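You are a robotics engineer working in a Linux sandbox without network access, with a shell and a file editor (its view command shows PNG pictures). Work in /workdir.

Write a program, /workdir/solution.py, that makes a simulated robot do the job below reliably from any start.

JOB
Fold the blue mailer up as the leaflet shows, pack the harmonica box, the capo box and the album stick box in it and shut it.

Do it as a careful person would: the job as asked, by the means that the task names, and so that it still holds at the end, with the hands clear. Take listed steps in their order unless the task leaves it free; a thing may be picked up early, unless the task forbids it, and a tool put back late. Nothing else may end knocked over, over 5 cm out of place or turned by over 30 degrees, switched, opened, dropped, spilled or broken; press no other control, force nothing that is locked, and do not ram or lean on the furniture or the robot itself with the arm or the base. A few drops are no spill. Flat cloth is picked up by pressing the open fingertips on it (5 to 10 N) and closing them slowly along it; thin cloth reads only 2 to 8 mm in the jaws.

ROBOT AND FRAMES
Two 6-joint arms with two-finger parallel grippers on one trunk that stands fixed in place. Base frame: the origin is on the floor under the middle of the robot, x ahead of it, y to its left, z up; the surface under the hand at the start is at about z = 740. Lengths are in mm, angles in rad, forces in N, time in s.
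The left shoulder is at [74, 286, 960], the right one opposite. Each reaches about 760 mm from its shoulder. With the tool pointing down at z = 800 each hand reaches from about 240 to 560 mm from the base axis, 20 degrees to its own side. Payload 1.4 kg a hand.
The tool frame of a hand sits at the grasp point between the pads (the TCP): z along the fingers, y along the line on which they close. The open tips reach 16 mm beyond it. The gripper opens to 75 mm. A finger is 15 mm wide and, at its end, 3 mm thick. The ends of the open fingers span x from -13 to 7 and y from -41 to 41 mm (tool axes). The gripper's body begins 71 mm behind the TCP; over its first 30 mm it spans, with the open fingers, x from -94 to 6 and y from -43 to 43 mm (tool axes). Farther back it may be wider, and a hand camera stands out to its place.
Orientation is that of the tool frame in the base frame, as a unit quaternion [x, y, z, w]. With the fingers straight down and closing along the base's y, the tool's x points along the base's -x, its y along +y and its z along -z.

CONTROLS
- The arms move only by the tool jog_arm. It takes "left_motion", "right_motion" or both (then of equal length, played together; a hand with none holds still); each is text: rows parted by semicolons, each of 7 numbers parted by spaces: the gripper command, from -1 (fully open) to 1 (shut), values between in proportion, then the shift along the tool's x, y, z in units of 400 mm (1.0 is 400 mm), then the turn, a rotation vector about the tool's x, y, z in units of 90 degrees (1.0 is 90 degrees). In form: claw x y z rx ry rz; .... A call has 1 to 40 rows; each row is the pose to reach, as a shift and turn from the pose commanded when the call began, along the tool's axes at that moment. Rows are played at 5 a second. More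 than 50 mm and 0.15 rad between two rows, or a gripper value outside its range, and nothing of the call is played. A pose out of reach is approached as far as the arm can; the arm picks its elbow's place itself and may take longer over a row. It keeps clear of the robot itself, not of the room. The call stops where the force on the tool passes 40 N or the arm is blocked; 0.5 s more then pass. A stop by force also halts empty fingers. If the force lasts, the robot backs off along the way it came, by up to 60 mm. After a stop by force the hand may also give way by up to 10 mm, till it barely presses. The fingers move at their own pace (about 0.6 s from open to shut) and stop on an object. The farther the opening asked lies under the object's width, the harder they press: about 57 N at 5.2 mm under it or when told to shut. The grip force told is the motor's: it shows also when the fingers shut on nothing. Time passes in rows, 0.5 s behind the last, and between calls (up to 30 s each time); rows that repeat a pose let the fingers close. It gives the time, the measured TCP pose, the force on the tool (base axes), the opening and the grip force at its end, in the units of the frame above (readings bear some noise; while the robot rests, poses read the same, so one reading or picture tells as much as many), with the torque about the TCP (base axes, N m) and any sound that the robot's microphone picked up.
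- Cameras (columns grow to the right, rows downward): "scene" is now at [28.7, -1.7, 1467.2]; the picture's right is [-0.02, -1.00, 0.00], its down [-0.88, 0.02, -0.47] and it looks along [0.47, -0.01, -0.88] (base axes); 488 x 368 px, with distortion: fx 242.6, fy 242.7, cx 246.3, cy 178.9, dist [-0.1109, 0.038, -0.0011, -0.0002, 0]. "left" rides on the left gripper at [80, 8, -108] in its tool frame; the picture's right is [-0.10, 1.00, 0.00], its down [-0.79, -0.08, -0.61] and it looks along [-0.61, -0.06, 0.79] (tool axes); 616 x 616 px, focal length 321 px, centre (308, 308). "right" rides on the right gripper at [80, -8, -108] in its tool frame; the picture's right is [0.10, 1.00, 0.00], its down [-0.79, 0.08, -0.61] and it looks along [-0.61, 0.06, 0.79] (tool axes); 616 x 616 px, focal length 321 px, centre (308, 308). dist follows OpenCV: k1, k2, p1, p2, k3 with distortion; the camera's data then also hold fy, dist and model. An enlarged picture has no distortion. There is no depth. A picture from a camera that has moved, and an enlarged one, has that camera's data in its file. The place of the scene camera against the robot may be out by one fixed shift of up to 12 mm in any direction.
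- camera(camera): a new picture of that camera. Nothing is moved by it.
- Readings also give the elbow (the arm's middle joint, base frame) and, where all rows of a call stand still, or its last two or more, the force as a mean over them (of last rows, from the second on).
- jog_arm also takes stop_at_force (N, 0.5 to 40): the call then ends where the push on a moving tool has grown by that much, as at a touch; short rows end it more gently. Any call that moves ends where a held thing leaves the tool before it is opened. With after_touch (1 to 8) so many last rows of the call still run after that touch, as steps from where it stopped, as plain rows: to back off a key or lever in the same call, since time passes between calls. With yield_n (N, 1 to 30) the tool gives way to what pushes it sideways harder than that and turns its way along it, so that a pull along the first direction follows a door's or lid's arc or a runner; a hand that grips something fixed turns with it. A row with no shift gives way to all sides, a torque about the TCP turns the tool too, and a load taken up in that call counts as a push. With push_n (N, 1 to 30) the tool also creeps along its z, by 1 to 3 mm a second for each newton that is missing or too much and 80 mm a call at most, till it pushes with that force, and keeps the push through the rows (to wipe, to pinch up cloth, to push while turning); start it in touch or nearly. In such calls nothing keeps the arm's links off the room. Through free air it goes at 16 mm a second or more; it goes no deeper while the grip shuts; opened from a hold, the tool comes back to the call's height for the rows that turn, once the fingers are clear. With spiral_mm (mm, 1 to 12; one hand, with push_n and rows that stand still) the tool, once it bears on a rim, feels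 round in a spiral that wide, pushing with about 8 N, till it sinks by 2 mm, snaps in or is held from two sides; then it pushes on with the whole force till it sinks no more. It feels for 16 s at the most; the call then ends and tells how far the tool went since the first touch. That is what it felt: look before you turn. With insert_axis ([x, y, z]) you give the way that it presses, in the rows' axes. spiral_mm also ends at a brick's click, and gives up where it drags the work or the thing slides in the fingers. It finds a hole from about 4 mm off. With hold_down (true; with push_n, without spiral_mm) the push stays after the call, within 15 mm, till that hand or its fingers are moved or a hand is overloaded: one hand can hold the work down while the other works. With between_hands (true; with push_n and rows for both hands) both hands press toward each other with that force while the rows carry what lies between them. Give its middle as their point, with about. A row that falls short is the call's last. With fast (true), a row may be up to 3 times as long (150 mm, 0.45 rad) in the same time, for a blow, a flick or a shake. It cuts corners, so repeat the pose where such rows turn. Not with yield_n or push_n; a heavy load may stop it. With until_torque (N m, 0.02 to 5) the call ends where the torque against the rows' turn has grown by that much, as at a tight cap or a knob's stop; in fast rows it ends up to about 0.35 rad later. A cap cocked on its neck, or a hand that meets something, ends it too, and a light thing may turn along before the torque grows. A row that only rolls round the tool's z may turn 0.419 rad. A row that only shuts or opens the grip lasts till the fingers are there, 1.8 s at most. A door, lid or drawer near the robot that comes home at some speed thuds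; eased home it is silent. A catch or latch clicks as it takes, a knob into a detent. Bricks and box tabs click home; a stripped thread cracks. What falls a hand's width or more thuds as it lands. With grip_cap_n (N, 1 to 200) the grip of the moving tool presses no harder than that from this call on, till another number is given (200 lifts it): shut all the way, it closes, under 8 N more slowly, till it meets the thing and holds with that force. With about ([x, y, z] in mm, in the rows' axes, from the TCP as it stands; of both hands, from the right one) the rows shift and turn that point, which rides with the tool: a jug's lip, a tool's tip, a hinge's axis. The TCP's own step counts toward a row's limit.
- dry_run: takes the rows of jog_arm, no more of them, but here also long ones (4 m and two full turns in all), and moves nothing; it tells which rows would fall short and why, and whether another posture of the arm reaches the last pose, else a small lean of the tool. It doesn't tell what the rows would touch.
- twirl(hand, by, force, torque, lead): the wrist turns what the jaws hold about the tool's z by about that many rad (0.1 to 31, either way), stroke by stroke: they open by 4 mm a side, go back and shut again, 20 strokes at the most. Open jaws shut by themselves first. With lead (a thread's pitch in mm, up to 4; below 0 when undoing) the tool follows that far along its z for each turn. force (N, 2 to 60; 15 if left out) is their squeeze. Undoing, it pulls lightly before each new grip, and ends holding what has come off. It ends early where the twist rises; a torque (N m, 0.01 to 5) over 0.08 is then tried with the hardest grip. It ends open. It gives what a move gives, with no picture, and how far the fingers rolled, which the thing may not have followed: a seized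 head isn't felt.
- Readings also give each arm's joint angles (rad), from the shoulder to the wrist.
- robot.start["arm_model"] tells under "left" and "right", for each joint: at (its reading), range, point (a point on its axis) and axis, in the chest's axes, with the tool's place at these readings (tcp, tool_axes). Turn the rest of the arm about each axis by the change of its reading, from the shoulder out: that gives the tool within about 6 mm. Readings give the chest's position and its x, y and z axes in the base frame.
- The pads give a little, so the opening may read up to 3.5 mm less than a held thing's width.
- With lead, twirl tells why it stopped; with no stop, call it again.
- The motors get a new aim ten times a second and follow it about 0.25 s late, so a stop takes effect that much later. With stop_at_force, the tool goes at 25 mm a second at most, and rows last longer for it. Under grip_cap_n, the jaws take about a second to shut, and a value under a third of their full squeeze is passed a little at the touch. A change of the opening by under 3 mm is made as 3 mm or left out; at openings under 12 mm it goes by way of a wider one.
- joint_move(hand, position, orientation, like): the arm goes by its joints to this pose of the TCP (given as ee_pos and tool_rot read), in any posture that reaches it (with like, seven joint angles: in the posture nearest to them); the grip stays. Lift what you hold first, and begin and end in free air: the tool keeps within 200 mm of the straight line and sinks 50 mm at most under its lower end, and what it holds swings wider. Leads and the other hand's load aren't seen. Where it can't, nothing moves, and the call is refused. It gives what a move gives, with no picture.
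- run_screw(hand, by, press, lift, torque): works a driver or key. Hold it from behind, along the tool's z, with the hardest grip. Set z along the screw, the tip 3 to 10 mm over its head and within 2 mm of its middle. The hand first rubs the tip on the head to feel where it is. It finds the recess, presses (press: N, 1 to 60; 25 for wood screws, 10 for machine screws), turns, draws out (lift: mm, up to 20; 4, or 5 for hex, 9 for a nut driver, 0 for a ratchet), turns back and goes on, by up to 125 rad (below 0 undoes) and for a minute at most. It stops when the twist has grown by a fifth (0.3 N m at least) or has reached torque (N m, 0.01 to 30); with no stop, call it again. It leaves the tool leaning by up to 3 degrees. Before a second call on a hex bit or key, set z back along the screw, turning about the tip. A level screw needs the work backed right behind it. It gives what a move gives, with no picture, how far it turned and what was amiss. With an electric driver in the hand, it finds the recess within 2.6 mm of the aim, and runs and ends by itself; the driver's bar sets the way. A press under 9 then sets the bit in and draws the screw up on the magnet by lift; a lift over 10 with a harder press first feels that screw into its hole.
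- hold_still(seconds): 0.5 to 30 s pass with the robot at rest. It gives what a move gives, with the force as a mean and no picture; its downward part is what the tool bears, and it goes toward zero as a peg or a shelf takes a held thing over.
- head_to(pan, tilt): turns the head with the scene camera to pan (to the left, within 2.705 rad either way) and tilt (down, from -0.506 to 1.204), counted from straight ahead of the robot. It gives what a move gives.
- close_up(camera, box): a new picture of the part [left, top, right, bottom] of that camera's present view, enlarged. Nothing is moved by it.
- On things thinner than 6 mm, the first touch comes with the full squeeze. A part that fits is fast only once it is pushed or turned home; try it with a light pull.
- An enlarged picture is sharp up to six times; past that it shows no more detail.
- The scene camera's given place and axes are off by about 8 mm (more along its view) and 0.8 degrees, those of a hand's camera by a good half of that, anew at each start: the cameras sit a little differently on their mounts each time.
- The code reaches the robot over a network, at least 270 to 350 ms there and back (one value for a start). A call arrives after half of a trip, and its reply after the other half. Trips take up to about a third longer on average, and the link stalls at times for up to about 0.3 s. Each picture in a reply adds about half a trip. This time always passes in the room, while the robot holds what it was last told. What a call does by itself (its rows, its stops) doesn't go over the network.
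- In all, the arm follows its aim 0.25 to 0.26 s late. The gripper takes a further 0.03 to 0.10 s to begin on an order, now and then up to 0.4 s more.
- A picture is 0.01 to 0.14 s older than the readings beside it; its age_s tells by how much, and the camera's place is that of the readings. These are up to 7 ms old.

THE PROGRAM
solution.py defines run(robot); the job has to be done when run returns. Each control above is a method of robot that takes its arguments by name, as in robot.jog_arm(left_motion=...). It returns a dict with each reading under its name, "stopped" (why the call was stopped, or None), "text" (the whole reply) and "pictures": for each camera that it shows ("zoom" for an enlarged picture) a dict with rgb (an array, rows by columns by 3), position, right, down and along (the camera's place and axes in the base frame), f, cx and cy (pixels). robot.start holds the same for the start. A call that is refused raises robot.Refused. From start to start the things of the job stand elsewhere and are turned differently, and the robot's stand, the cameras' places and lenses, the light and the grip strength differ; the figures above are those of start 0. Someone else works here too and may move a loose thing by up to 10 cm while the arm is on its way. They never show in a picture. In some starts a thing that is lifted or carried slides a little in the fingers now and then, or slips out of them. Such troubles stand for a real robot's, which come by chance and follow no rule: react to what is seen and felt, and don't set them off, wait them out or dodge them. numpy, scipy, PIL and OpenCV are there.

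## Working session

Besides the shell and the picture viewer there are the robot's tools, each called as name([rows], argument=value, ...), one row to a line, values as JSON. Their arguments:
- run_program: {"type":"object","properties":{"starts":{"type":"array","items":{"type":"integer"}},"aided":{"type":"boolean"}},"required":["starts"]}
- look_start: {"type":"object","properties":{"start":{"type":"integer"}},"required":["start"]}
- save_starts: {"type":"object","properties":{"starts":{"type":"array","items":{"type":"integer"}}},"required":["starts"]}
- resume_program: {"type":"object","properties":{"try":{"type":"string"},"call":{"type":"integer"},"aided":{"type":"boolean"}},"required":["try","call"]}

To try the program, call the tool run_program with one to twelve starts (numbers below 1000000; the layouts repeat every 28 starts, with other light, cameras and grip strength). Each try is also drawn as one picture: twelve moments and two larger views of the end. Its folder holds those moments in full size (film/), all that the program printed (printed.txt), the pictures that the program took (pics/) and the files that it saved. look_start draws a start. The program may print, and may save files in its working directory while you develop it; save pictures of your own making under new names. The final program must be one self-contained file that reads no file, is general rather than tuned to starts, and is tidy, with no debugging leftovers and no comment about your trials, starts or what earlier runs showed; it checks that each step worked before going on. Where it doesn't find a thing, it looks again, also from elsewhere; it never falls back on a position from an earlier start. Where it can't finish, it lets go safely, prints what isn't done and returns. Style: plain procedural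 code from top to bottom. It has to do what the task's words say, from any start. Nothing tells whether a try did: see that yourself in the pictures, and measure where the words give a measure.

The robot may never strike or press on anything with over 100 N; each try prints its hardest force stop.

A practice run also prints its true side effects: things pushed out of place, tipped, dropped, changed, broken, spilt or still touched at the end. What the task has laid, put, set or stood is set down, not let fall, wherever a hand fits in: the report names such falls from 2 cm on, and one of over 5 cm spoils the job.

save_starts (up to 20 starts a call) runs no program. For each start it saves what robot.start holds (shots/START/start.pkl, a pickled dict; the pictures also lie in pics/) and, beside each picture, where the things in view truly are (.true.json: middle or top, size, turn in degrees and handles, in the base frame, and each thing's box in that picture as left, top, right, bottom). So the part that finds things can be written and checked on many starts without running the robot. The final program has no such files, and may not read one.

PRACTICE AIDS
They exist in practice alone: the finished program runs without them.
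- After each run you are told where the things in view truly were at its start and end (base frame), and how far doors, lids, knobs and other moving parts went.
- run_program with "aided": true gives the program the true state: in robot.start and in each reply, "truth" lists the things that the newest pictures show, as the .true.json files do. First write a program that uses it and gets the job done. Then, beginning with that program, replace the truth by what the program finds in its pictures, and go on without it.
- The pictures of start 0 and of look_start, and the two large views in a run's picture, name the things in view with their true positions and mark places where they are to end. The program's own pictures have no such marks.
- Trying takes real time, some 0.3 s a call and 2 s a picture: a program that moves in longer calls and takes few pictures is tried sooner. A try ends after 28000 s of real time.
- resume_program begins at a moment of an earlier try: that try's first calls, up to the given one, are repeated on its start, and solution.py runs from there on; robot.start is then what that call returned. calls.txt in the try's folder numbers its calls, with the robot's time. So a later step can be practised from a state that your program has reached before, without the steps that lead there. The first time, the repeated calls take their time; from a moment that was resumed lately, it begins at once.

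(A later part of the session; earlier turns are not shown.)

```bash
cd /workdir; cat src/ab_card.py src/b_see.py src/bb_look.py
```

```text
# ---------------------------------------------------------------- the mailer

CARD = 2.8
SIDE_OF = {"left": -1, "right": 1}


def card_panels():
    """Each panel's parent, a point on its crease, the way out from it and its outline on the flat blank."""
    panels = {
        "floor": (None, None, None, [(-103.3, -59), (103.3, -59), (103.3, 59), (-103.3, 59)]),
        "front": ("floor", (0, -59), (0, -1), [(-100.5, -131.8), (100.5, -131.8), (100.5, -59), (-100.5, -59)]),
        "back": ("floor", (0, 59), (0, 1), [(-100.5, 59), (100.5, 59), (100.5, 131.8), (-100.5, 131.8)]),
        "lid": ("back", (0, 131.8), (0, 1), [(-92.3, 131.8), (92.3, 131.8), (92.3, 245.5), (-92.3, 245.5)]),
        "flap": ("lid", (0, 245.5), (0, 1), [(-87.2, 245.5), (87.2, 245.5), (87.2, 289), (81, 304.5), (65, 310.9),
                                             (-65, 310.9), (-81, 304.5), (-87.2, 289)]),
    }
    for side, s in SIDE_OF.items():
        def mirrored(outline, t=1):
            return [(s * u, t * v) for u, v in outline][::s * t]

        ear = [(100, 62), (151, 62), (154.4, 66), (154.4, 114.2), (130, 127.9), (100, 130)]
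        wing = [(92.1, 133.5), (110, 137.8), (125.8, 146.5), (135.9, 155.2), (145.6, 166.6), (155, 181.6), (155, 215.7),
                (92.1, 238.4)]
        panels.update({
            side + " front ear": ("front", (s * 100, -95), (s, 0), mirrored(ear, -1)),
            side + " back ear": ("back", (s * 100, 95), (s, 0), mirrored(ear)),
            side + " outer": ("floor", (s * 103.3, 0), (s, 0),
                              mirrored([(103.3, -60.2), (176.4, -60.2), (176.4, 60.2), (103.3, 60.2)])),
            side + " top": (side + " outer", (s * 176.4, 0), (s, 0),
                            mirrored([(176.4, -56.3), (183.2, -56), (183.2, 56), (176.4, 56.3)])),
            side + " inner": (side + " top", (s * 183.2, 0), (s, 0),
                              mirrored([(183.2, -56), (253.3, -53), (253.3, 53), (183.2, 56)])),
            side + " wing": ("lid", (s * 92.1, 190), (s, 0), mirrored(wing)),
        })
    return panels


PANELS = card_panels()


def folded(name, points, folds):
    """Where points (u, v, height over the mid-plane) of a panel of the flat blank lie with these folds made."""
    points = np.asarray(points, float)
    while name != "floor":
        parent, crease, out, _ = PANELS[name]
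        crease = np.array([*crease, 0.0])
        points = (points - crease) @ turn([out[1], -out[0], 0], folds.get(name, 0.0)).T + crease
        name = parent
    return points + CARD / 2 * UP


# ---------------------------------------------------------------- cameras

# Free edges of the flat blank's right half, as runs of (u, v) with the card on their left.
BLANK_EDGES = [
    [(11, -131.8), (100.5, -131.8)],
    [(100.5, -130), (130, -127.7), (154.4, -114), (154.4, -66)],
    [(156, -60.2), (176.6, -60.2)],
    [(176.6, -56.3), (253.3, -53), (253.3, -43)],
    [(253.3, -18), (253.3, 18)],
    [(253.3, 43), (253.3, 53), (176.6, 56.4)],
    [(176.6, 60.3), (156, 60.3)],
    [(154.4, 66), (154.4, 114.3), (130, 128.1), (115, 129.4)],
    [(125.8, 145.2), (135.9, 154.2), (145.6, 166.6), (155, 181.6), (155, 215.7), (92.3, 238.4)],
    [(87.2, 247), (87.2, 288)],
    [(64, 310.9), (0, 310.9)],
]
GRAIN, CORNER, CELLS = 4.0, np.array([-100.0, -800.0]), (300, 400)  # the grid on which the table is mapped
CAMERA_AT = {"left": np.array([80.0, 8.0, -108.0]), "right": np.array([80.0, -8.0, -108.0])}


def view_of(picture):
    """A camera as a dict with its place, its axes as columns, and its lens."""
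    view = {key: picture[key] for key in ("rgb", "f", "cx", "cy", "fy", "dist") if key in picture}
    columns = np.column_stack([picture["right"], picture["down"], picture["along"]])
    view.update(at=np.array(picture["position"], float), axes=Rotation.from_matrix(columns).as_matrix())
    return view


def project(view, points):
    x, y, depth = ((np.atleast_2d(points) - view["at"]) @ view["axes"]).T
    depth = np.maximum(depth, 1e-3)
    x, y = x / depth, y / depth
    if "dist" in view:
        k1, k2, p1, p2, k3 = view["dist"]
        r2 = x * x + y * y
        scale = 1 + k1 * r2 + k2 * r2 ** 2 + k3 * r2 ** 3
        x, y = (x * scale + 2 * p1 * x * y + p2 * (r2 + 2 * x * x),
                y * scale + p1 * (r2 + 2 * y * y) + 2 * p2 * x * y)
    return np.column_stack([view["cx"] + view["f"] * x, view["cy"] + view.get("fy", view["f"]) * y])


def nudged(view, change):
    return dict(view, at=view["at"] + change[:3], axes=spin(change[3:]) @ view["axes"])


def scene_view(points=None):
    """A picture of the scene camera, enlarged round these points if any are given."""
    if points is None:
        picture = call("camera", camera="scene")["pictures"]["scene"]
    else:
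        pixels = project(STATE["scene"], points)
        low, high = pixels.min(0) - 4, pixels.max(0) + 4
        size = STATE["scene_size"]
        half = np.clip(((high - low) / size).max(), 1 / 6, 1) * size / 2
        middle = np.clip((low + high) / 2, half, size - half)
        box = np.round(np.r_[middle - half, middle + half]).astype(int)
        picture = call("close_up", camera="scene", box=box.tolist())["pictures"]["zoom"]
    return dict(view_of(picture), at=STATE["scene"]["at"], axes=STATE["scene"]["axes"])


def hand_camera(hand, q, errors=None):
    """Place and axes of a hand's camera at these joint angles."""
    errors = STATE[hand]["errors"] if errors is None else errors
    p, tool = true_chain(hand, q, errors)[:2]
    at, looks = STATE[hand]["camera"]
    return p + tool @ (at + errors[12:15]), tool @ spin(errors[15:18]) @ looks


def hand_view(hand):
    view = view_of(call("camera", camera=hand)["pictures"][hand])
    view["at"], view["axes"] = hand_camera(hand, joints(hand))
    view["hand"], view["joints"], view["opening"] = hand, joints(hand), opening(hand)
    return view


def blueness(rgb):
    soft = cv2.GaussianBlur(rgb.astype(np.float32), (0, 0), 0.8)
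    return (soft[..., 2] - soft[..., 0]) / (soft[..., 2] + soft[..., 0] + 12)


def from_above(view, image, height):
    """An image laid out on the table's grid at a level plane: rows along x and columns along y."""
    points = np.dstack([CORNER + GRAIN * np.indices(CELLS).transpose(1, 2, 0), np.full(CELLS, height)])
    pixels = project(view, points.reshape(-1, 3)).reshape(*CELLS, 2) - 0.5
    return cv2.remap(image, np.clip(pixels, -9, 9999).astype(np.float32), None, cv2.INTER_LINEAR)


def fill(image, corners, value):
    """Fill a polygon whose corners are given as (column, row)."""
    cv2.fillPoly(image, [np.round(np.clip(corners, -2000, 2000) * 16).astype(np.int32)], value, shift=4)
    return image


def grown(mask, by):
    """A mask grown by so many pixels, or shrunk if `by` is below zero."""
    disc = cv2.getStructuringElement(cv2.MORPH_ELLIPSE, (2 * abs(by) + 1,) * 2)
    return (cv2.dilate if by > 0 else cv2.erode)(mask.astype(np.uint8), disc) > 0


def place(points):
    """From the mailer's frame to the room."""
    x, y, yaw = STATE["mailer"]
    return np.asarray(points, float) @ turn(UP, yaw).T + [x, y, TABLE]


def heading(directions):
    """Directions from the mailer's frame to the room."""
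    return np.asarray(directions, float) @ turn(UP, STATE["mailer"][2]).T


def blank_outline():
    points, outward = [], []
    for run in BLANK_EDGES:
        for a, b in zip(np.array(run[:-1], float), np.array(run[1:], float)):
            along = unit(b - a)
            for distance in np.arange(2.5, np.linalg.norm(b - a) - 2.4, 4):
                u, v = a + distance * along
                points += [(u, v, CARD), (-u, v, CARD)]
                outward += [(along[1], -along[0], 0), (-along[1], -along[0], 0)]
    return np.array(points), np.array(outward)


def blank_shape():
    half = np.array([(*point, CARD) for run in BLANK_EDGES for point in run])
    return np.vstack([half, half[::-1] * [-1, 1, 1]])


def find_blank(view):
    """Set the mailer's pose to where the blank's shape best covers the blue; gives the share covered."""
    blue = from_above(view, (blueness(view["rgb"]) > 0).astype(np.float32), TABLE + CARD)
    best = (-1, None)
    for yaw in np.arange(-180, 180, 3.0):
        stamp = fill(np.zeros((171, 171), np.float32), (blank_shape() @ turn(UP, yaw).T / GRAIN + 85)[:, 1::-1], 1.0)
        cover = cv2.filter2D(blue, -1, stamp / stamp.sum(), borderType=cv2.BORDER_CONSTANT)
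        cell = np.unravel_index(cover.argmax(), CELLS)
        if cover[cell] > best[0]:
            best = (cover[cell], np.r_[CORNER + GRAIN * np.array(cell), yaw])
    STATE["mailer"] = best[1]
    return best[0]


def blue_edges(view, points, outward, maps, reach):
    """Near each outline point, the pixel where blue card gives way to the table."""
    pixels = project(view, points)
    along = project(view, points + 0.5 * np.cross(UP, outward)) - pixels
    normal = np.column_stack([along[:, 1], -along[:, 0]])
    normal /= np.linalg.norm(normal, axis=1)[:, None] + 1e-9
    normal *= np.sign(((project(view, points + 0.5 * outward) - pixels) * normal).sum(1))[:, None]
    steps = np.arange(-reach - 4, reach + 4.01, 0.5)
    grid = pixels[:, None] + steps[None, :, None] * normal[:, None] - 0.5
    blue, red = (map_coordinates(m, [grid[..., 1], grid[..., 0]], order=1, cval=np.nan) for m in maps)
    border = (blue[:, :-16] > 0) & (blue[:, 16:] < -0.2) & (red[:, 16:] > np.maximum(1.5 * red[:, :-16], 40))
    slope = np.nan_to_num(blue[:, 7:-9] - blue[:, 9:-7])
    score = slope * border * (1 - 0.3 * np.abs(steps[8:-8]) / max(reach, 30))
    each, peak = np.arange(len(points)), np.clip(score.argmax(1), 1, score.shape[1] - 2)
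    before, top, after = (slope[each, peak + i] for i in (-1, 0, 1))
    offset = steps[8:-8][peak] + 0.5 * np.clip(0.5 * (after - before) / np.maximum(2 * top - before - after, 1e-6), -1, 1)
    return pixels + offset[:, None] * normal, normal, score[each, peak] > 0.02


def camera_on_blank(view, reaches):
    """The camera's pose from the flat blank's outline, with the fit's weight matrix; None if it fails."""
    points, outward = blank_outline()
    points, outward = place(points), heading(outward)
    maps = blueness(view["rgb"]), cv2.GaussianBlur(view["rgb"][..., 0].astype(np.float32), (0, 0), 0.8)
    for reach in reaches:
        found, normal, good = blue_edges(view, points, outward, maps, reach)
        if good.sum() < 50:
            return None

        def gaps(change):
            return ((project(nudged(view, change), points[good]) - found[good]) * normal[good]).sum(1)

        change = np.zeros(6)
        for k in range(6):
            gap = gaps(change)
            slopes = np.column_stack([(gaps(change + d) - gap) / d.sum() for d in np.diag([0.1] * 3 + [1e-4] * 3)])
            weight = 1 / (1 + (gap / max(0.7, reach / (3 + 2 * k))) ** 2)
            firmness = slopes.T @ (slopes * weight[:, None])
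            change -= np.linalg.solve(firmness + reach * np.diag([0.01] * 3 + [10] * 3), slopes.T @ (weight * gap))
        gap = gaps(change)
        view = nudged(view, change)
    if (np.abs(gap) < 1.2).sum() < max(60, 0.75 * len(gap)):
        return None
    return dict(view, firmness=firmness)


def fit_arm(hand, sights):
    """Joint offsets, mounting error and camera error that explain the camera poses seen."""
    spread = np.r_[[0.02, 0.02, 0.02, 0.06, 0.03, 0.035], [15, 12, 6], [0.008, 0.008, 0.015], [5] * 3, [0.007] * 3]
    floor = np.diag([0.4] * 3 + [0.002] * 3) ** 2
    whiten = [np.linalg.inv(np.linalg.cholesky(2 * np.linalg.inv(s["firmness"]) + floor)) for s in sights]

    def misfit(scaled):
        errors, rows = scaled * spread, [scaled]
        for sight, weight in zip(sights, whiten):
            at, looks = hand_camera(hand, sight["joints"], errors)
            rows.append(weight @ np.r_[at - sight["at"], spin_of(looks @ sight["axes"].T)])
        return np.concatenate(rows)

    fit = least_squares(misfit, STATE[hand]["errors"] / spread, loss="soft_l1", f_scale=2.0, max_nfev=30)
    STATE[hand]["errors"] = fit.x * spread
    return np.abs(fit.fun[18:]).reshape(-1, 6).max(1)


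def calibrate_arm(hand):
    """Look at the flat blank from several sides and fit the arm's errors to the pictures."""
    side = 1 if hand == "right" else -1
    foot = STATE[hand]["point"][0]
    sights = []
    # tip place in the mailer's frame, lean outward and inward from the shoulder, roll
    for u, v, z, out, inward, roll in (
            (60, 40, 190, 0, 0, 0), (150, 40, 110, 10, 30, -60), (20, -10, 100, 35, 10, 0), (-30, 60, 120, 15, -25, 60),
            (60, 150, 110, 5, 0, -75), (130, 10, 90, -15, 35, 10), (40, 40, 130, 30, 20, 70), (80, 60, 90, 10, -20, -20),
            (100, 0, 160, 10, 0, 30), (0, 100, 160, 25, 10, -30), (120, 100, 150, 20, 0, 0)):
        p = place([side * u, v, z])
        p[0] = max(p[0], 290)
        ahead = unit((p - foot) * [1, 1, 0])
        across = np.cross(UP, ahead)
        for extra in (0, 10, 20, 30, 40):
            tool = (turn(across, -out - extra) @ turn(ahead, side * inward) @ axes(-UP, across) @ turn(UP, side * roll))
            q, miss = solve(hand, p, tool, margin=0.15)
            if miss < 1:
                break
        if miss > 1 or not travel(**{hand: (q, 0.0)}, rest=4):
            continue
        note_lag(hand)
        sight = camera_on_blank(hand_view(hand), (45, 45, 25, 12, 6, 3, 3) if len(sights) < 3 else (25, 12, 6, 3, 3))
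        if sight is not None:
            sights.append(sight)
            misfits = fit_arm(hand, sights)
        if len(sights) >= 10:
            break
    return len(sights) >= 5 and np.median(misfits) < 3.5 and (misfits > 7).sum() <= 1


def map_table(view):
    """Note the colours of wood and card, where the table is free and what else in the picture is bluish."""
    blue = blueness(view["rgb"])
    blank = fill(np.zeros(blue.shape, np.uint8), project(view, place(blank_shape())) - 0.5, 1) > 0
    around = grown(blank, 9) & ~grown(blank, 4)
    card, wood = np.median(blue[grown(blank, -3)]), np.percentile(blue[around], 35)
    STATE["tones"] = wood + (card - wood) * np.array([0.25, 0.65])
    STATE["behind"] = np.where(grown(blank, 3), wood, cv2.dilate(blue, np.ones((3, 3)))).astype(np.float32)

    logs = np.log(cv2.GaussianBlur(view["rgb"].astype(np.float32), (0, 0), 1) + 6)
    logs -= np.median(logs[around & (blue < STATE["tones"][0])], axis=0)
    shade = logs.mean(2)
    plain = (np.abs(logs - shade[..., None]).max(2) < 0.13) & (shade > -1)
    plain, blank = (from_above(view, mask.astype(np.float32), TABLE) > 0.5 for mask in (plain, grown(blank, 3)))
    middle = np.abs(CORNER[1] + GRAIN * np.arange(CELLS[1]) - 100) < 400
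    share = (plain & ~blank & middle).sum(1) / np.maximum((~blank & middle).sum(1), 1)
    edge = np.argmax(np.convolve(share > 0.5, np.ones(8), "valid") == 8)
    things = ~(plain | blank)
    things[:edge + 4] = False
    things = grown(grown(things, -4), 4)
    outside, inside = (cv2.distanceTransform(part.astype(np.uint8), cv2.DIST_L2, 5) for part in (~things, things))
    STATE.update(edge=CORNER[0] + GRAIN * edge, clear=GRAIN * (outside - inside))


def calibrate_scene():
    """Find the blank and set the scene camera's pose by its outline."""
    STATE["scene"] = view_of(call("camera", camera="scene")["pictures"]["scene"])
    STATE["scene_size"] = np.array(STATE["scene"]["rgb"].shape[1::-1], float)
    if find_blank(STATE["scene"]) < 0.6:
        return False
    outline = place(blank_outline()[0])
    view = camera_on_blank(scene_view(outline + 0.08 * (outline - outline.mean(0))), (14, 8, 4, 3, 3))
    if view is None:
        return False
    twist = np.degrees(spin_of(STATE["scene"]["axes"] @ view["axes"].T)[2])
    middle = place([0, 0, 0])
    STATE["scene"].update(at=middle + turn(UP, twist) @ (view["at"] - middle), axes=turn(UP, twist) @ view["axes"])
    STATE["mailer"][2] += twist
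    map_table(STATE["scene"])
    return True


def begin(robot):
    STATE.clear()
    STATE.update(robot=robot, reading=robot.start, folds={}, clicks=0)
    for hand in HANDS:
        set_up_arm(hand, robot.start)
        view = view_of(robot.start["pictures"][hand])
        p, tool = pose(hand)
        STATE[hand]["camera"] = (CAMERA_AT[hand], tool.T @ view["axes"])
        swing(hand, park_angles(hand))


def survey():
    """Find the blank and calibrate the cameras and arms on it."""
    for _ in range(3):
        if not calibrate_scene():
            continue
        for hand in HANDS[::-1]:
            good = calibrate_arm(hand)
            move(**{hand: (aim(hand)[0] + 60 * UP,)}, rest=0)
            travel(**{hand: (park_angles(hand), 0.0)})
            if not good:
                break
        else:
            return
    raise Trouble("the flat mailer was not found")


# ---------------------------------------------------------------- seeing how far the mailer is folded

def cut_edges(name):
    """For each edge of a panel's outline, whether it is cut and not a crease."""
    outline = np.array(PANELS[name][3], float)
    cut = np.ones(len(outline), bool)
    for other, (parent, crease, out, _) in PANELS.items():
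        if parent is not None and name in (parent, other):
            on = np.abs((outline - crease) @ out) < 2.8
            cut &= ~(on & np.roll(on, -1))
    return cut


CUT = {name: cut_edges(name) for name in PANELS}
FACES = {name: np.array([[(u, v, h) for u, v in panel[3]] for h in (-CARD / 2, CARD / 2)]) for name, panel in PANELS.items()}


def fixed_point(pixels):
    return np.round(np.clip(pixels - 0.5, -2000, 2000) * 16).astype(np.int32)


def paint(view, folds):
    """How blue the picture would be with the mailer at its pose and these folds."""
    drawn = []
    for name in PANELS:
        side = name.split()[0]
        if (name.endswith("ear") and folds.get(side + " top", 0) > 80
                or (name.endswith("wing") or name == "flap") and folds.get("lid", 0) > 80):
            continue
        faces = place(folded(name, FACES[name], folds))
        far = np.linalg.norm(faces.mean(1) - view["at"], axis=1)
        drawn.append((far[0] + 500 * (faces[..., 2].max() < TABLE + 8), name, faces, far.argmin()))
    image = np.zeros(view["rgb"].shape[:2], np.uint8)
    for _, name, faces, near in sorted(drawn, key=lambda entry: -entry[0]):
        corners = fixed_point(project(view, faces.reshape(-1, 3))).reshape(2, -1, 2)
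        for k, cut in enumerate(CUT[name]):
            quad = corners[[0, 0, 1, 1], np.array([k, k + 1, k + 1, k]) % len(CUT[name])]
            cv2.fillConvexPoly(image, quad, 30 if cut else 255, cv2.LINE_AA, 4)
        cv2.fillConvexPoly(image, corners[near], 255, cv2.LINE_AA, 4)
    return image.astype(np.float32) / 255


def arm_balls(hand, q, grip):
    """Centres and radii of balls that cover an arm from its shoulder to the fingertips."""
    p, tool, points, directions = true_chain(hand, q)
    wrist = p + tool @ [-44, 0, -166]
    rods = [(points[1], points[2], 45), (points[2], points[3], 50), (points[3], wrist, 36),
            (wrist, wrist + 70 * directions[4], 36), (wrist, p + tool @ [-44, 0, -100], 34)]
    for s in (-1, 1):
        tip = [1, s * (grip / 2 + 1), 12]
        rods += [(p + tool @ a, p + tool @ b, r) for a, b, r in (
            (tip, [0, s * (grip / 2 + 14), -62], 9), (tip, [-70, s * (grip / 2 + 12), -62], 9),
            ([-22, s * (grip / 2 + 8), -36], [-30, s * (grip / 2 + 10), -62], 18),
            ([-10, s * 32, -79], [-80, s * 32, -79], 22))]
    rods += [(p + tool @ [0, 0, -128], p + tool @ [80, 0, -128], 10), (p + tool @ [92, -6, -125], p + tool @ [92, 6, -125], 22)]
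    balls = [(*(a + (b - a) * share), r) for a, b, r in rods
             for share in np.linspace(0, 1, 2 + int(np.linalg.norm(b - a) / r))]
    return np.array(balls)[:, :3], np.array(balls)[:, 3]


def clear_of_arms(view):
    """1 where the picture shows neither an arm nor other blue things, else 0."""
    size = view["rgb"].shape[1::-1]
    rays = np.dstack([*np.meshgrid(*((np.arange(n) + 0.5 - view[c]) / view["f"] for n, c in zip(size, ("cx", "cy")))),
                      np.ones(size[::-1])])
    pixels = project(STATE["scene"], view["at"] + rays.reshape(-1, 3) @ view["axes"].T).reshape(*size[::-1], 2)
    mask = cv2.remap(STATE["plain"], pixels.astype(np.float32) - 0.5, None, cv2.INTER_NEAREST)
    for hand in HANDS:
        centres, radii = arm_balls(hand, joints(hand), opening(hand))
        depths = (centres - view["at"]) @ view["axes"][:, 2]
        for pixel, radius, depth in zip(fixed_point(project(view, centres)), radii, depths):
            cv2.circle(mask, pixel.tolist(), int(16 * (radius + 7) * view["f"] / max(depth, 100)), 0, -1, shift=4)
    return mask.astype(np.float32)


def card_likeness(view):
    low, high = STATE["tones"]
    return np.clip((blueness(view["rgb"])[0] - low) / (high - low), 0, 1)


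def fit_mailer(view, ranges, slack):
    """Fit the pose and the folds named in `ranges` to a picture; gives the mismatch in mm along the outline.

    Each range is (lowest, highest) angle to be tried; `slack` is how many mm the pose may be off.
    """
    seen, weight = card_likeness(view), clear_of_arms(view)
    folds, names = STATE["folds"], list(ranges)
    scale = view["f"] / np.linalg.norm(place([0, 0, 0]) - view["at"])
    start = np.r_[STATE["mailer"], [folds.get(name, 0.0) for name in names]]

    def gaps(values, blur):
        STATE["mailer"] = values[:3]
        folds.update(zip(names, values[3:]))
        return cv2.GaussianBlur((paint(view, folds) - seen) * weight, (0, 0), blur * scale)[::2, ::2].ravel()

    def refine(values, blurs):
        steps = np.r_[0.7, 0.7, 0.4, np.ones(len(names))]
        spread = np.r_[slack, slack, slack / 2, [(high - low) / 2 + 2 for low, high in ranges.values()]]
        for blur in blurs:
            gap = gaps(values, blur)
            slopes = np.array([(gaps(values + d, blur) - gaps(values - d, blur)) / (2 * d.sum()) for d in np.diag(steps)])
            prior = 0.3 / spread ** 2
            values = values - np.linalg.solve(slopes @ slopes.T + np.diag(prior), slopes @ gap + prior * (values - start))
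        return values

    def scan(values, blur):
        for k, (low, high) in enumerate(ranges.values(), 3):
            trials = np.tile(values, (2 + int((high - low) / 3), 1))
            trials[:, k] = np.linspace(low, high, len(trials))
            values = min([values, *trials], key=lambda trial: (gaps(trial, blur) ** 2).sum())
            start[k] = values[k]
        return values

    values = refine(scan(start.copy(), 3), (max(slack / 3, 3), max(slack / 5, 2.5), 2))
    values = refine(scan(values, 1.5), (1.5, 1, 1))
    gaps(values, 1)
    model = paint(view, folds)
    rim = cv2.morphologyEx(model, cv2.MORPH_GRADIENT, np.ones((3, 3))) * weight
    wrong = cv2.erode((np.abs(model - seen) > 0.6) * weight, np.ones((3, 3)))
    return 2 * wrong.sum() / (rim.sum() + 1) / scale
```

```bash
cd /workdir; cat src/c_hands.py src/d_fold.py
```

```text
# ---------------------------------------------------------------- hand work on the mailer

CREEP = 1.12  # how much farther sliding fingertips go than the card under them


def at(point, lean, grip=0.0, finger=0, force=(0, 0, 0), mirror=1):
    """A waypoint with a fingertip at a point of the mailer's frame.

    `lean` is (camera, tilt, pitch): the azimuth of the hand's camera side, the fingers' tilt from
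    straight down toward a quarter turn left of it, and their pitch away from it.  `finger` is 0 for
    the middle between the tips, else +1 for the finger that a positive tilt lowers or -1 for the other.
    """
    camera, tilt, pitch = lean
    flip = np.array([mirror, 1, 1])
    x = heading(flip * [cos(camera), sin(camera), 0])
    tool = np.column_stack([x, np.cross(-UP, x), -UP]) @ turn([1, 0, 0], mirror * tilt) @ turn([0, 1, 0], -pitch)
    tip = TIP + [0, mirror * finger * (grip / 2 + 1), 0]
    return place(flip * point) - tool @ tip, tool, grip, heading(flip * force)


def raised(waypoint, height):
    return waypoint[0] + height * UP, waypoint[1], waypoint[2], np.zeros(3)


def angles_for(hand, waypoint):
    q, miss = solve(hand, *waypoint[:2])
    if miss > 8:
        raise Trouble(f"a place is out of the {hand} hand's reach")
    return q, waypoint[2]


def go_to(**waypoints):
    travel(**{hand: angles_for(hand, waypoint) for hand, waypoint in waypoints.items()}, rest=0)


def rise(*hands, height=90):
    """Take the pressure off and go straight up."""
    move(**{hand: [raised((*aim(hand), None), 0), raised((*aim(hand), None), height)] for hand in hands}, rest=0)


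def park(*hands):
    travel(**{hand: (park_angles(hand), 0.0) for hand in hands})


def bear_down(newtons, height=90, **waypoints):
    """Come down from above and press the fingertips on these places."""
    go_to(**{hand: raised(w, height) for hand, w in waypoints.items()})
    move(**{hand: raised(w, 9) for hand, w in waypoints.items()})
    settle(*waypoints, within=1.5)
    move(**{hand: [w, (*w[:3], -newtons * UP)] for hand, w in waypoints.items()})


def reaching(hand, spot):
    """A waypoint with the shut fingers on a spot of the room, leaning outward as far as the reach needs."""
    away = (spot - STATE[hand]["point"][0]) * [1, 1, 0]
    across = np.cross(UP, unit(away))
    tool = turn(across, -np.interp(np.linalg.norm(away), [400, 540, 600], [0, 28, 44])) @ axes(-UP, across)
    return spot - tool @ TIP, tool, 0.0, np.zeros(3)


def along_slide(goal, what, beyond=CREEP):
    """What a function gives at each stage of a slide of the mailer to a new pose."""
    start = np.array(STATE["mailer"])
    stages = []
    for share in np.linspace(0, beyond, 2 + int(max(np.abs(goal - start) * [1, 1, 3]) / 20)):
        STATE["mailer"] = start + (goal - start) * share
        stages.append(what())
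    STATE["mailer"] = start
    return stages


def slide(goal, **holds):
    """Press the hands on the mailer, each as its function gives, and slide it to a new pose."""
    ways = {hand: along_slide(goal, hold) for hand, hold in holds.items()}
    bear_down(10, **{hand: way[0] for hand, way in ways.items()})
    for hand, way in ways.items():
        steps = np.diff([p + tool @ TIP for p, tool, _, _ in way], axis=0)
        ways[hand] = [(*w[:3], 10 * (0.45 * step / max(np.linalg.norm(step), 3) - UP)) for w, step in zip(way[1:], steps)]
    follow(6, True, **{hand: way + way[-1:] for hand, way in ways.items()})
    rise(*ways)


def slide_flat(goal, spots):
    """Slide the flat blank by the two of these spots that the hands reach best."""
    track = np.array(along_slide(goal, lambda: place(spots)))
    cost = {}
    for hand in HANDS:
        reach = np.linalg.norm((track - STATE[hand]["point"][0])[..., :2], axis=2)
        cost[hand] = (np.maximum(reach - 470, 0) + 4 * np.maximum(reach - 580, 0) + 4 * np.maximum(290 - reach, 0)
                      + 4 * np.maximum(290 - track[..., 0], 0)).max(0)
    apart = (track[:, :, None, 1] - track[:, None, :, 1]).min(0)
    total = cost["left"][:, None] + cost["right"] + 4 * np.maximum(150 - apart, 0) + 0.3 * np.maximum(300 - apart, 0)
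    left, right = np.unravel_index(total.argmin(), total.shape)
    slide(goal, left=lambda: reaching("left", place(spots[left])), right=lambda: reaching("right", place(spots[right])))


def flip(hand, edge, out, camera, span, top):
    """Pinch a flat panel between its free edge and its face and roll the hand, so that it keeps a bend."""
    way = np.sign(sin(out - camera))
    outward = np.array([cos(out), sin(out), 0])
    edge = np.array([*edge, CARD])

    def rolled(angle, width, foot, grip, newtons):
        middle = edge - outward * foot + (outward * cos(angle) + UP * sin(angle)) * width / 2
        return at(middle, (camera, way * angle, pitch), grip, force=-newtons * UP)

    for pitch in (0, 10, 20, 30):
        if max(solve(hand, *w[:2])[1] for w in (raised(rolled(0, span, span, 0, 0), 60), rolled(top, span, span, 0, 0))) < 2:
            break
    bear_down(20, 60, **{hand: rolled(-2.4, span + 3, span, span + 3, 0)})
    foot = span - 1.5
    move(**{hand: rolled(-2.4, span, foot, 0.0, 20)}, rest=8, grip_cap_n=12)
    for angle in (4, 20, top):
        move(**{hand: rolled(angle, span, foot, 0.0, 20)}, step=2)
        if opening(hand) < span - 14:
            break
    back = max(angle - 33, -2.4)
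    move(**{hand: rolled(back, span, foot, 0.0, 20)}, step=4)
    move(**{hand: rolled(back, span, foot, OPEN, 0)}, rest=4, grip_cap_n=200)
    rise(hand)


def arc(wall, along, radius, angle):
    """A point that swings with a wall of the floor: `along` its crease, `radius` out and `angle` up."""
    _, crease, out, _ = PANELS[wall]
    out = np.array([*out, 0.0])
    return np.array([*crease, CARD / 2]) + along * np.abs(np.cross(UP, out)) + radius * (out * cos(angle) + UP * sin(angle))


def swung(waypoint, wall, angle):
    """A waypoint carried round a wall's crease as if the hand were fixed to the wall."""
    _, crease, out, _ = PANELS[wall]
    pivot, step = place([*crease, CARD / 2]), turn(heading([out[1], -out[0], 0]), angle)
    return pivot + step @ (waypoint[0] - pivot), step @ waypoint[1], waypoint[2], step @ waypoint[3]


def pinch(hand, newtons):
    """Shut the jaws on a panel that lies between them."""
    move(**{hand: (None, None, 8.0)})
    move(**{hand: (None, None, 0.0)}, rest=5, grip_cap_n=newtons)
    return 0.7 < opening(hand) < 7


def carry(hand, goal):
    """Move the mailer to a new pose by the panel that this hand grips."""
    p, tool = aim(hand)
    p, tool = (p - place([0, 0, 0])) @ turn(UP, STATE["mailer"][2]), turn(UP, -STATE["mailer"][2]) @ tool
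    move(**{hand: (None, None, None, np.zeros(3))}, rest=0)
    move(**{hand: along_slide(goal, lambda: (place(p), heading(tool.T).T), 1.0)[1:]}, step=15)
    settle(hand, within=2)
    STATE["mailer"] = np.array(goal)


# ---------------------------------------------------------------- folding

# Panels that get a first bend, so that a finger fits under them: free edge, way out, camera side, span, roll.
FLIPS = {
    "front": ((50, -131.8), -90, 180, 72, 44),
    "left inner": ((-253.3, 0), 180, -90, 68, 48),
    "left wing": ((-155, 198), 180, -90, 61, 48),
    "right inner": ((253.3, 0), 0, -90, 68, 48),
}


def other(hand):
    return HANDS[hand == "left"]


def fold(name):
    return STATE["folds"].get(name, 0.0)


def loosen(name, attempt):
    edge, out, camera, span, top = FLIPS[name]
    hand = min(HANDS, key=lambda h: np.linalg.norm(place([*edge, 0]) - STATE[h]["point"][0]))
    park(other(hand))
    flip(hand, edge, out, camera, span, top + 3 * attempt)
    STATE["folds"][name] = 14


def start_back_wall(top):
    """Lift the lid by its left wing till the back wall keeps a bend."""
    def under(u, z, angle=0.0):
        push = (0.5, 0, min(angle, 30) / 20) if angle else (0, 0, 0)
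        return swung(at((u, 199, z), (-90, 60, 12), 40, 1, push), "back", angle)

    go_to(left=under(-200, 70))
    bear_down(15, right=at((35, 0, CARD), (225, -48, 0)))
    move(left=under(-180, 7))
    settle("left")
    move(left=[under(-175, 3), under(-122, 3)], step=12)
    follow(2, left=[under(np.interp(angle, [8, 24], [-116, -98]), 2, angle) for angle in np.linspace(8, top, 7)])
    call("hold_still", seconds=3)
    move(left=[(*under(u, 2, angle)[:3], np.zeros(3)) for u, angle in ((-105, 45), (-115, 30), (-125, 22), (-195, 22))])
    STATE["folds"]["back"] = 24


def behind_lid(u, radius, angle, newtons=0.0, down=0.0):
    """The left hand's shut fingertips on the outside of the lid, with the back wall at this angle."""
    normal = np.array([0, -sin(angle), cos(angle)])
    return at(arc("back", u, radius, angle) - 5 * normal, (-90, 55, np.interp(angle, [55, 95], [15, 0])),
              force=newtons * normal - down * UP)


def push_back_wall(start, end):
    radii = lambda angle: np.interp(angle, [50, 95], [135, 95])
    return [behind_lid(np.interp(angle, [50, 100], [-82, -65]), radii(angle), angle, np.interp(angle, [start, start + 25], [0.5, 2.5]))
            for angle in np.linspace(start, end, 2 + int((end - start) / 13))]


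def raise_back_wall(top):
    """Fold the back wall far over, so that it springs back to upright."""
    start = fold("back")
    if start < 42:
        if not STATE["right"]["force"].any():
            go_to(left=behind_lid(-195, 135, start + 10))
            bear_down(15, right=at((35, 0, CARD), (225, -48, 0)))
        low = max(start - 14, 6)
        move(left=[behind_lid(-190, 135, low), behind_lid(-82, 135, low)], step=15)
        follow(3, left=push_back_wall(start, 92))
        call("hold_still", seconds=3)
        move(left=[behind_lid(-72, 105, 70), behind_lid(-80, 120, 50), behind_lid(-82, 130, 33)])
        STATE["folds"]["back"] = start = 48
    else:
        go_to(left=behind_lid(-220, 120, start))
        move(left=[behind_lid(-195, 120, start - 16), behind_lid(-82, 120, start - 16)], step=20)
    hold = at((68, -28, CARD), (30, 45, 22))
    if STATE["right"]["force"].any():
        rise("right", height=50)
    bear_down(15, 60, right=hold)
    look()
    follow(3, left=push_back_wall(start, 122))
    move(right=[hold, at((72, -34, 12), (30, 45, 22)), at((190, -110, 50), (30, 45, 22))], rest=0)
    follow(9, left=[behind_lid(-65, 90, angle, 1.5, down)
                    for angle, down in zip(np.r_[np.linspace(129, top, 5), top, top], (2, 2.5, 3, 4, 4, 4, 4))])
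    call("hold_still", seconds=8)
    move(left=[behind_lid(-65, 90, 130, 2), behind_lid(-65, 95, 108), behind_lid(-65, 100, 76), behind_lid(-200, 110, 72)], step=15)
    park(*HANDS)
    STATE["folds"]["back"] = 88


def carry_by_side(goal):
    """Move the mailer by its loosened right inner wall."""
    lean = (-90, -52, 8)
    go_to(right=at((275, 0, 70), lean, 40, -1))
    move(right=at((262, 0, 8), lean, 40, -1))
    settle("right")
    move(right=[at((u, 0, 5), lean, 40, -1) for u in (262, 237)], step=10)
    move(right=at((183.2 + 52 * cos(34), 0, 1.4 + 52 * sin(34)), lean, 20))
    if pinch("right", 20):
        carry("right", goal)
    move(right=(None, None, 30.0), rest=3, grip_cap_n=200)
    move(right=[at((262, 0, 55), lean, 30), at((275, 0, 90), lean, 30)])


def raise_front_wall(top):
    """With the left hand holding the floor down, fold the front wall far over."""
    def finger(point, angle=0.0, newtons=0.0):
        return at(point, (-8, np.interp(angle, [50, 110], [30, 55]), 32), np.interp(angle, [60, 110], [45, 28]), 1,
                  newtons * np.array([0, sin(angle), cos(angle)]))

    def on_wall(angle, newtons=0.0, radius=None):
        return finger(arc("front", 52, radius or np.interp(angle, [0, 30, 100], [63, 58, 54]), angle), angle, newtons)

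    lean, start = (180, 0, 28), fold("front")
    go_to(left=at((-110, -40, 130), lean))
    move(left=at((-40, 0, 100), lean), rest=0)
    bear_down(22, 60, left=at((-40, 17, CARD), lean))
    look()
    go_to(right=at((72, -140, 100), (0, 10, 32), 45, 1))
    if start < 35:
        move(right=finger((52, -140, 7)))
        settle("right")
        move(right=[finger((52, v, 5)) for v in (-140, -122)], step=8)
    else:
        move(right=[on_wall(start - 20, 0, 100), on_wall(start - 20)], step=15)
    angles = np.r_[np.arange(max(start - 2, 12), top - 4, 12), top, top]
    follow(right=[on_wall(angle, min((angle - start + 14) / 14, 4)) for angle in angles])
    call("hold_still", seconds=8)
    move(right=[on_wall(125, 2), on_wall(110, 1), on_wall(90), on_wall(76), on_wall(76, 0, 98),
                at((150, -100, 100), (0, 10, 40)), at((220, -80, 100), (0, 10, 40))])
    move(left=[at((-40, 17, CARD), lean), at((-45, 0, 60), lean), at((-60, -15, 110), lean), at((-170, -40, 130), lean)])
    STATE["folds"]["front"] = 82


def on_front_wall(hand, angle, radius, grip):
    return at(arc("front", -55, radius, angle), (180, angle - 90, 28), grip, mirror=-SIDE_OF[hand])


def press_down(hand):
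    move(**{hand: (None, None, None, -10 * UP)})


def take_hold(hand):
    """Grip the front wall, stand it upright and hold the mailer down by it."""
    for _ in range(3):
        angle = fold("front")
        go_to(**{hand: on_front_wall(hand, angle, 135, 40)})
        move(**{hand: on_front_wall(hand, angle, 100, 40)})
        settle(hand, within=2)
        move(**{hand: on_front_wall(hand, angle, 42, 40)}, step=20)
        settle(hand, within=1.5)
        if pinch(hand, 200):
            move(**{hand: on_front_wall(hand, 91, 42, 0)})
            STATE["folds"]["front"], STATE["holder"] = 90, hand
            return press_down(hand)
        move(**{hand: on_front_wall(hand, angle, 135, 40)})
        park(*HANDS)
        look()
    raise Trouble("the front wall could not be gripped")


def let_hold_go():
    hand = STATE.pop("holder", None)
    if hand:
        move(**{hand: (None, None, None, np.zeros(3))}, rest=0)
        move(**{hand: (None, None, 36.0)}, rest=3)
        move(**{hand: [on_front_wall(hand, 88, 105, 36), on_front_wall(hand, 80, 140, 36)]}, rest=0)
        park(hand)


def hold_for(worker, goal):
    """Have the other hand hold the mailer at this pose."""
    hand = other(worker)
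    if STATE.get("holder") != hand:
        park(hand)
        let_hold_go()
        look()
        take_hold(hand)
    if np.abs((goal - STATE["mailer"]) * [1, 1, 3]).max() > 10:
        carry(hand, goal)
        press_down(hand)
    look()


def fold_ear(hand, end, top):
    """Push an ear round near its foot, so that its wall does not give way instead."""
    side, way, name = SIDE_OF[hand], -1 if end == "front" else 1, f"{hand} {end} ear"

    def on_ear(angle, radius=46, newtons=0.0, lift=0):
        lean = (-90, -np.interp(angle, [20, 90, 140], [45, 55, 54]),
                np.interp(angle, [0, 40, 90, 140], [20, 32, 39, 46] if way > 0 else [18, 22, 22, 18]))
        spot = [side * (100 + radius), way * 76, -np.interp(angle, [20, 90], [8, 3])]
        u, v, z = folded(name, spot, {**STATE["folds"], name: angle})
        return at((side * u, v, max(z, 10) + lift), lean, force=newtons * np.array([-sin(angle), -way * cos(angle), 0]), mirror=side)

    start = fold(name)
    go_to(**{hand: on_ear(start - 8, 85, 0, 50)})
    move(**{hand: [on_ear(start - 10, 75, 0, 6), on_ear(start - 17, 48)]})
    settle(hand)
    angles = np.r_[np.arange(start + 5, top - 5, 14), top, top]
    follow(4, **{hand: [on_ear(angle, 46, min((angle - start) / 10, 3)) for angle in angles]})
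    call("hold_still", seconds=7)
    move(**{hand: [on_ear(110, 45, 2), on_ear(90), on_ear(70), on_ear(55, 52, 0, 10), at((190, 0, 70), (-90, -52, 20), mirror=side)]})
    STATE["folds"][name] = 85


def right_back_wall():
    """Draw the back wall upright by the lid's right wing; handling leaves it leaning back."""
    def behind(u, angle, newtons=0.0):
        return at(folded("lid", (u, 196, -4), {"back": angle}), (-90, -55, 18), force=(0, -newtons, 0))

    start = min(fold("back"), 86) - 12
    go_to(right=behind(215, 95))
    move(right=[behind(195, start), behind(132, start)])
    follow(3, right=[behind(132, angle, newtons) for angle, newtons in ((start + 10, 0.2), (88, 0.4), (95, 0.6), (98, 0.6))])
    call("hold_still", seconds=4)
    move(right=behind(132, 80), step=4)
    move(right=[behind(132, 74), behind(195, 74), behind(205, 100)])
    STATE["folds"]["back"] = 87


def at_side(hand, u, z, tilt, pitch, grip, force=(0, 0, 0), v=12):
    """The outer finger at a side of the mailer."""
    return at((u, v, z), (-90, -tilt, pitch), grip, -1, force, SIDE_OF[hand])


def raise_side(hand):
    """Lift a side by its inner wall till the outer wall has passed upright."""
    def lifted(angle, newtons=0.0):
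        u, _, z = arc("right outer", 0, 131, angle)
        return at_side(hand, u, z, 52, np.interp(angle, [10, 70], [8, 35]), 40, newtons * np.array([-sin(angle), 0, cos(angle)]),
                       np.interp(angle, [10, 70], [-8, -20]))

    go_to(**{hand: at_side(hand, 275, 70, 52, 8, 40, v=-8)})
    move(**{hand: at_side(hand, 262, 8, 52, 8, 40, v=-8)})
    settle(hand)
    move(**{hand: [at_side(hand, u, 5, 52, 8, 40, v=-8) for u in (262, 235)]}, step=10)
    move(**{hand: [lifted(angle, min(angle / 30, 1.2)) for angle in (14, 28, 42, 56, 70, 84, 96, 108)]}, step=12)
    call("hold_still", seconds=3)
    move(**{hand: [lifted(90), lifted(70), lifted(58), at_side(hand, 215, 115, 52, 27, 40, v=-15), at_side(hand, 225, 62, 55, 27, 55)]})
    STATE["folds"][hand + " outer"] = 55


def insist(hand, waypoint, **options):
    """Make a move, and once more if it is cut short."""
    return move(**{hand: waypoint}, **options) or move(**{hand: waypoint}, **options)


def roll_side(hand):
    """Roll the inner wall over between the jaws and press it home with the palm; True if its tabs click."""
    go_to(**{hand: at_side(hand, 215, 62, 55, 27, 55)})
    move(**{hand: [at_side(hand, u, 62, 55, 30, 55, (-newtons, 0, 0)) for u, newtons in ((170, 0), (150, 1), (130, 1.5), (116, 2), (108, 2))]},
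         step=12)
    follow(4, **{hand: [at_side(hand, 107, z, tilt, pitch, grip, (-1.5, 0, -1))
                        for z, tilt, pitch, grip in ((60, 42, 33, 58), (56, 30, 36, 58), (48, 24, 40, 58), (38, 24, 42, 58), (30, 24, 42, 56))]})
    STATE["clicks"] = 0
    for z, tilt, grip in ((29, 20, 44), (28, 15, 34), (26, 11, 27), (24, 6, 19), (22, 1, 14)):
        insist(hand, at_side(hand, 106, z, tilt, 42, grip), rest=3, step=3)
    STATE[hand]["presses with"] = PALM
    for z, newtons, grip in ((17, 6, 13), (16, 15, 13), (15.5, 24, 13), (15.5, 24, 0), (15.5, 24, 15), (15.5, 24, 9), (15.5, 24, 13),
                             (15.5, 24, 0), (15.5, 24, 17), (15.5, 24, 11)):
        if STATE["clicks"] < 2:
            insist(hand, at_side(hand, 106, z, 0, 42, grip, (0, 0.3 * newtons, -newtons)), step=5, rest=10)
    insist(hand, at_side(hand, 106, 22, 0, 42, 16), rest=4)
    STATE[hand]["presses with"] = TIP
    move(**{hand: at_side(hand, 122, 30, 0, 42, 45)})
    rise(hand, height=70)
    move(**{hand: at_side(hand, 220, 110, 0, 25, 60)}, rest=0)
    return STATE["clicks"] >= 2
```

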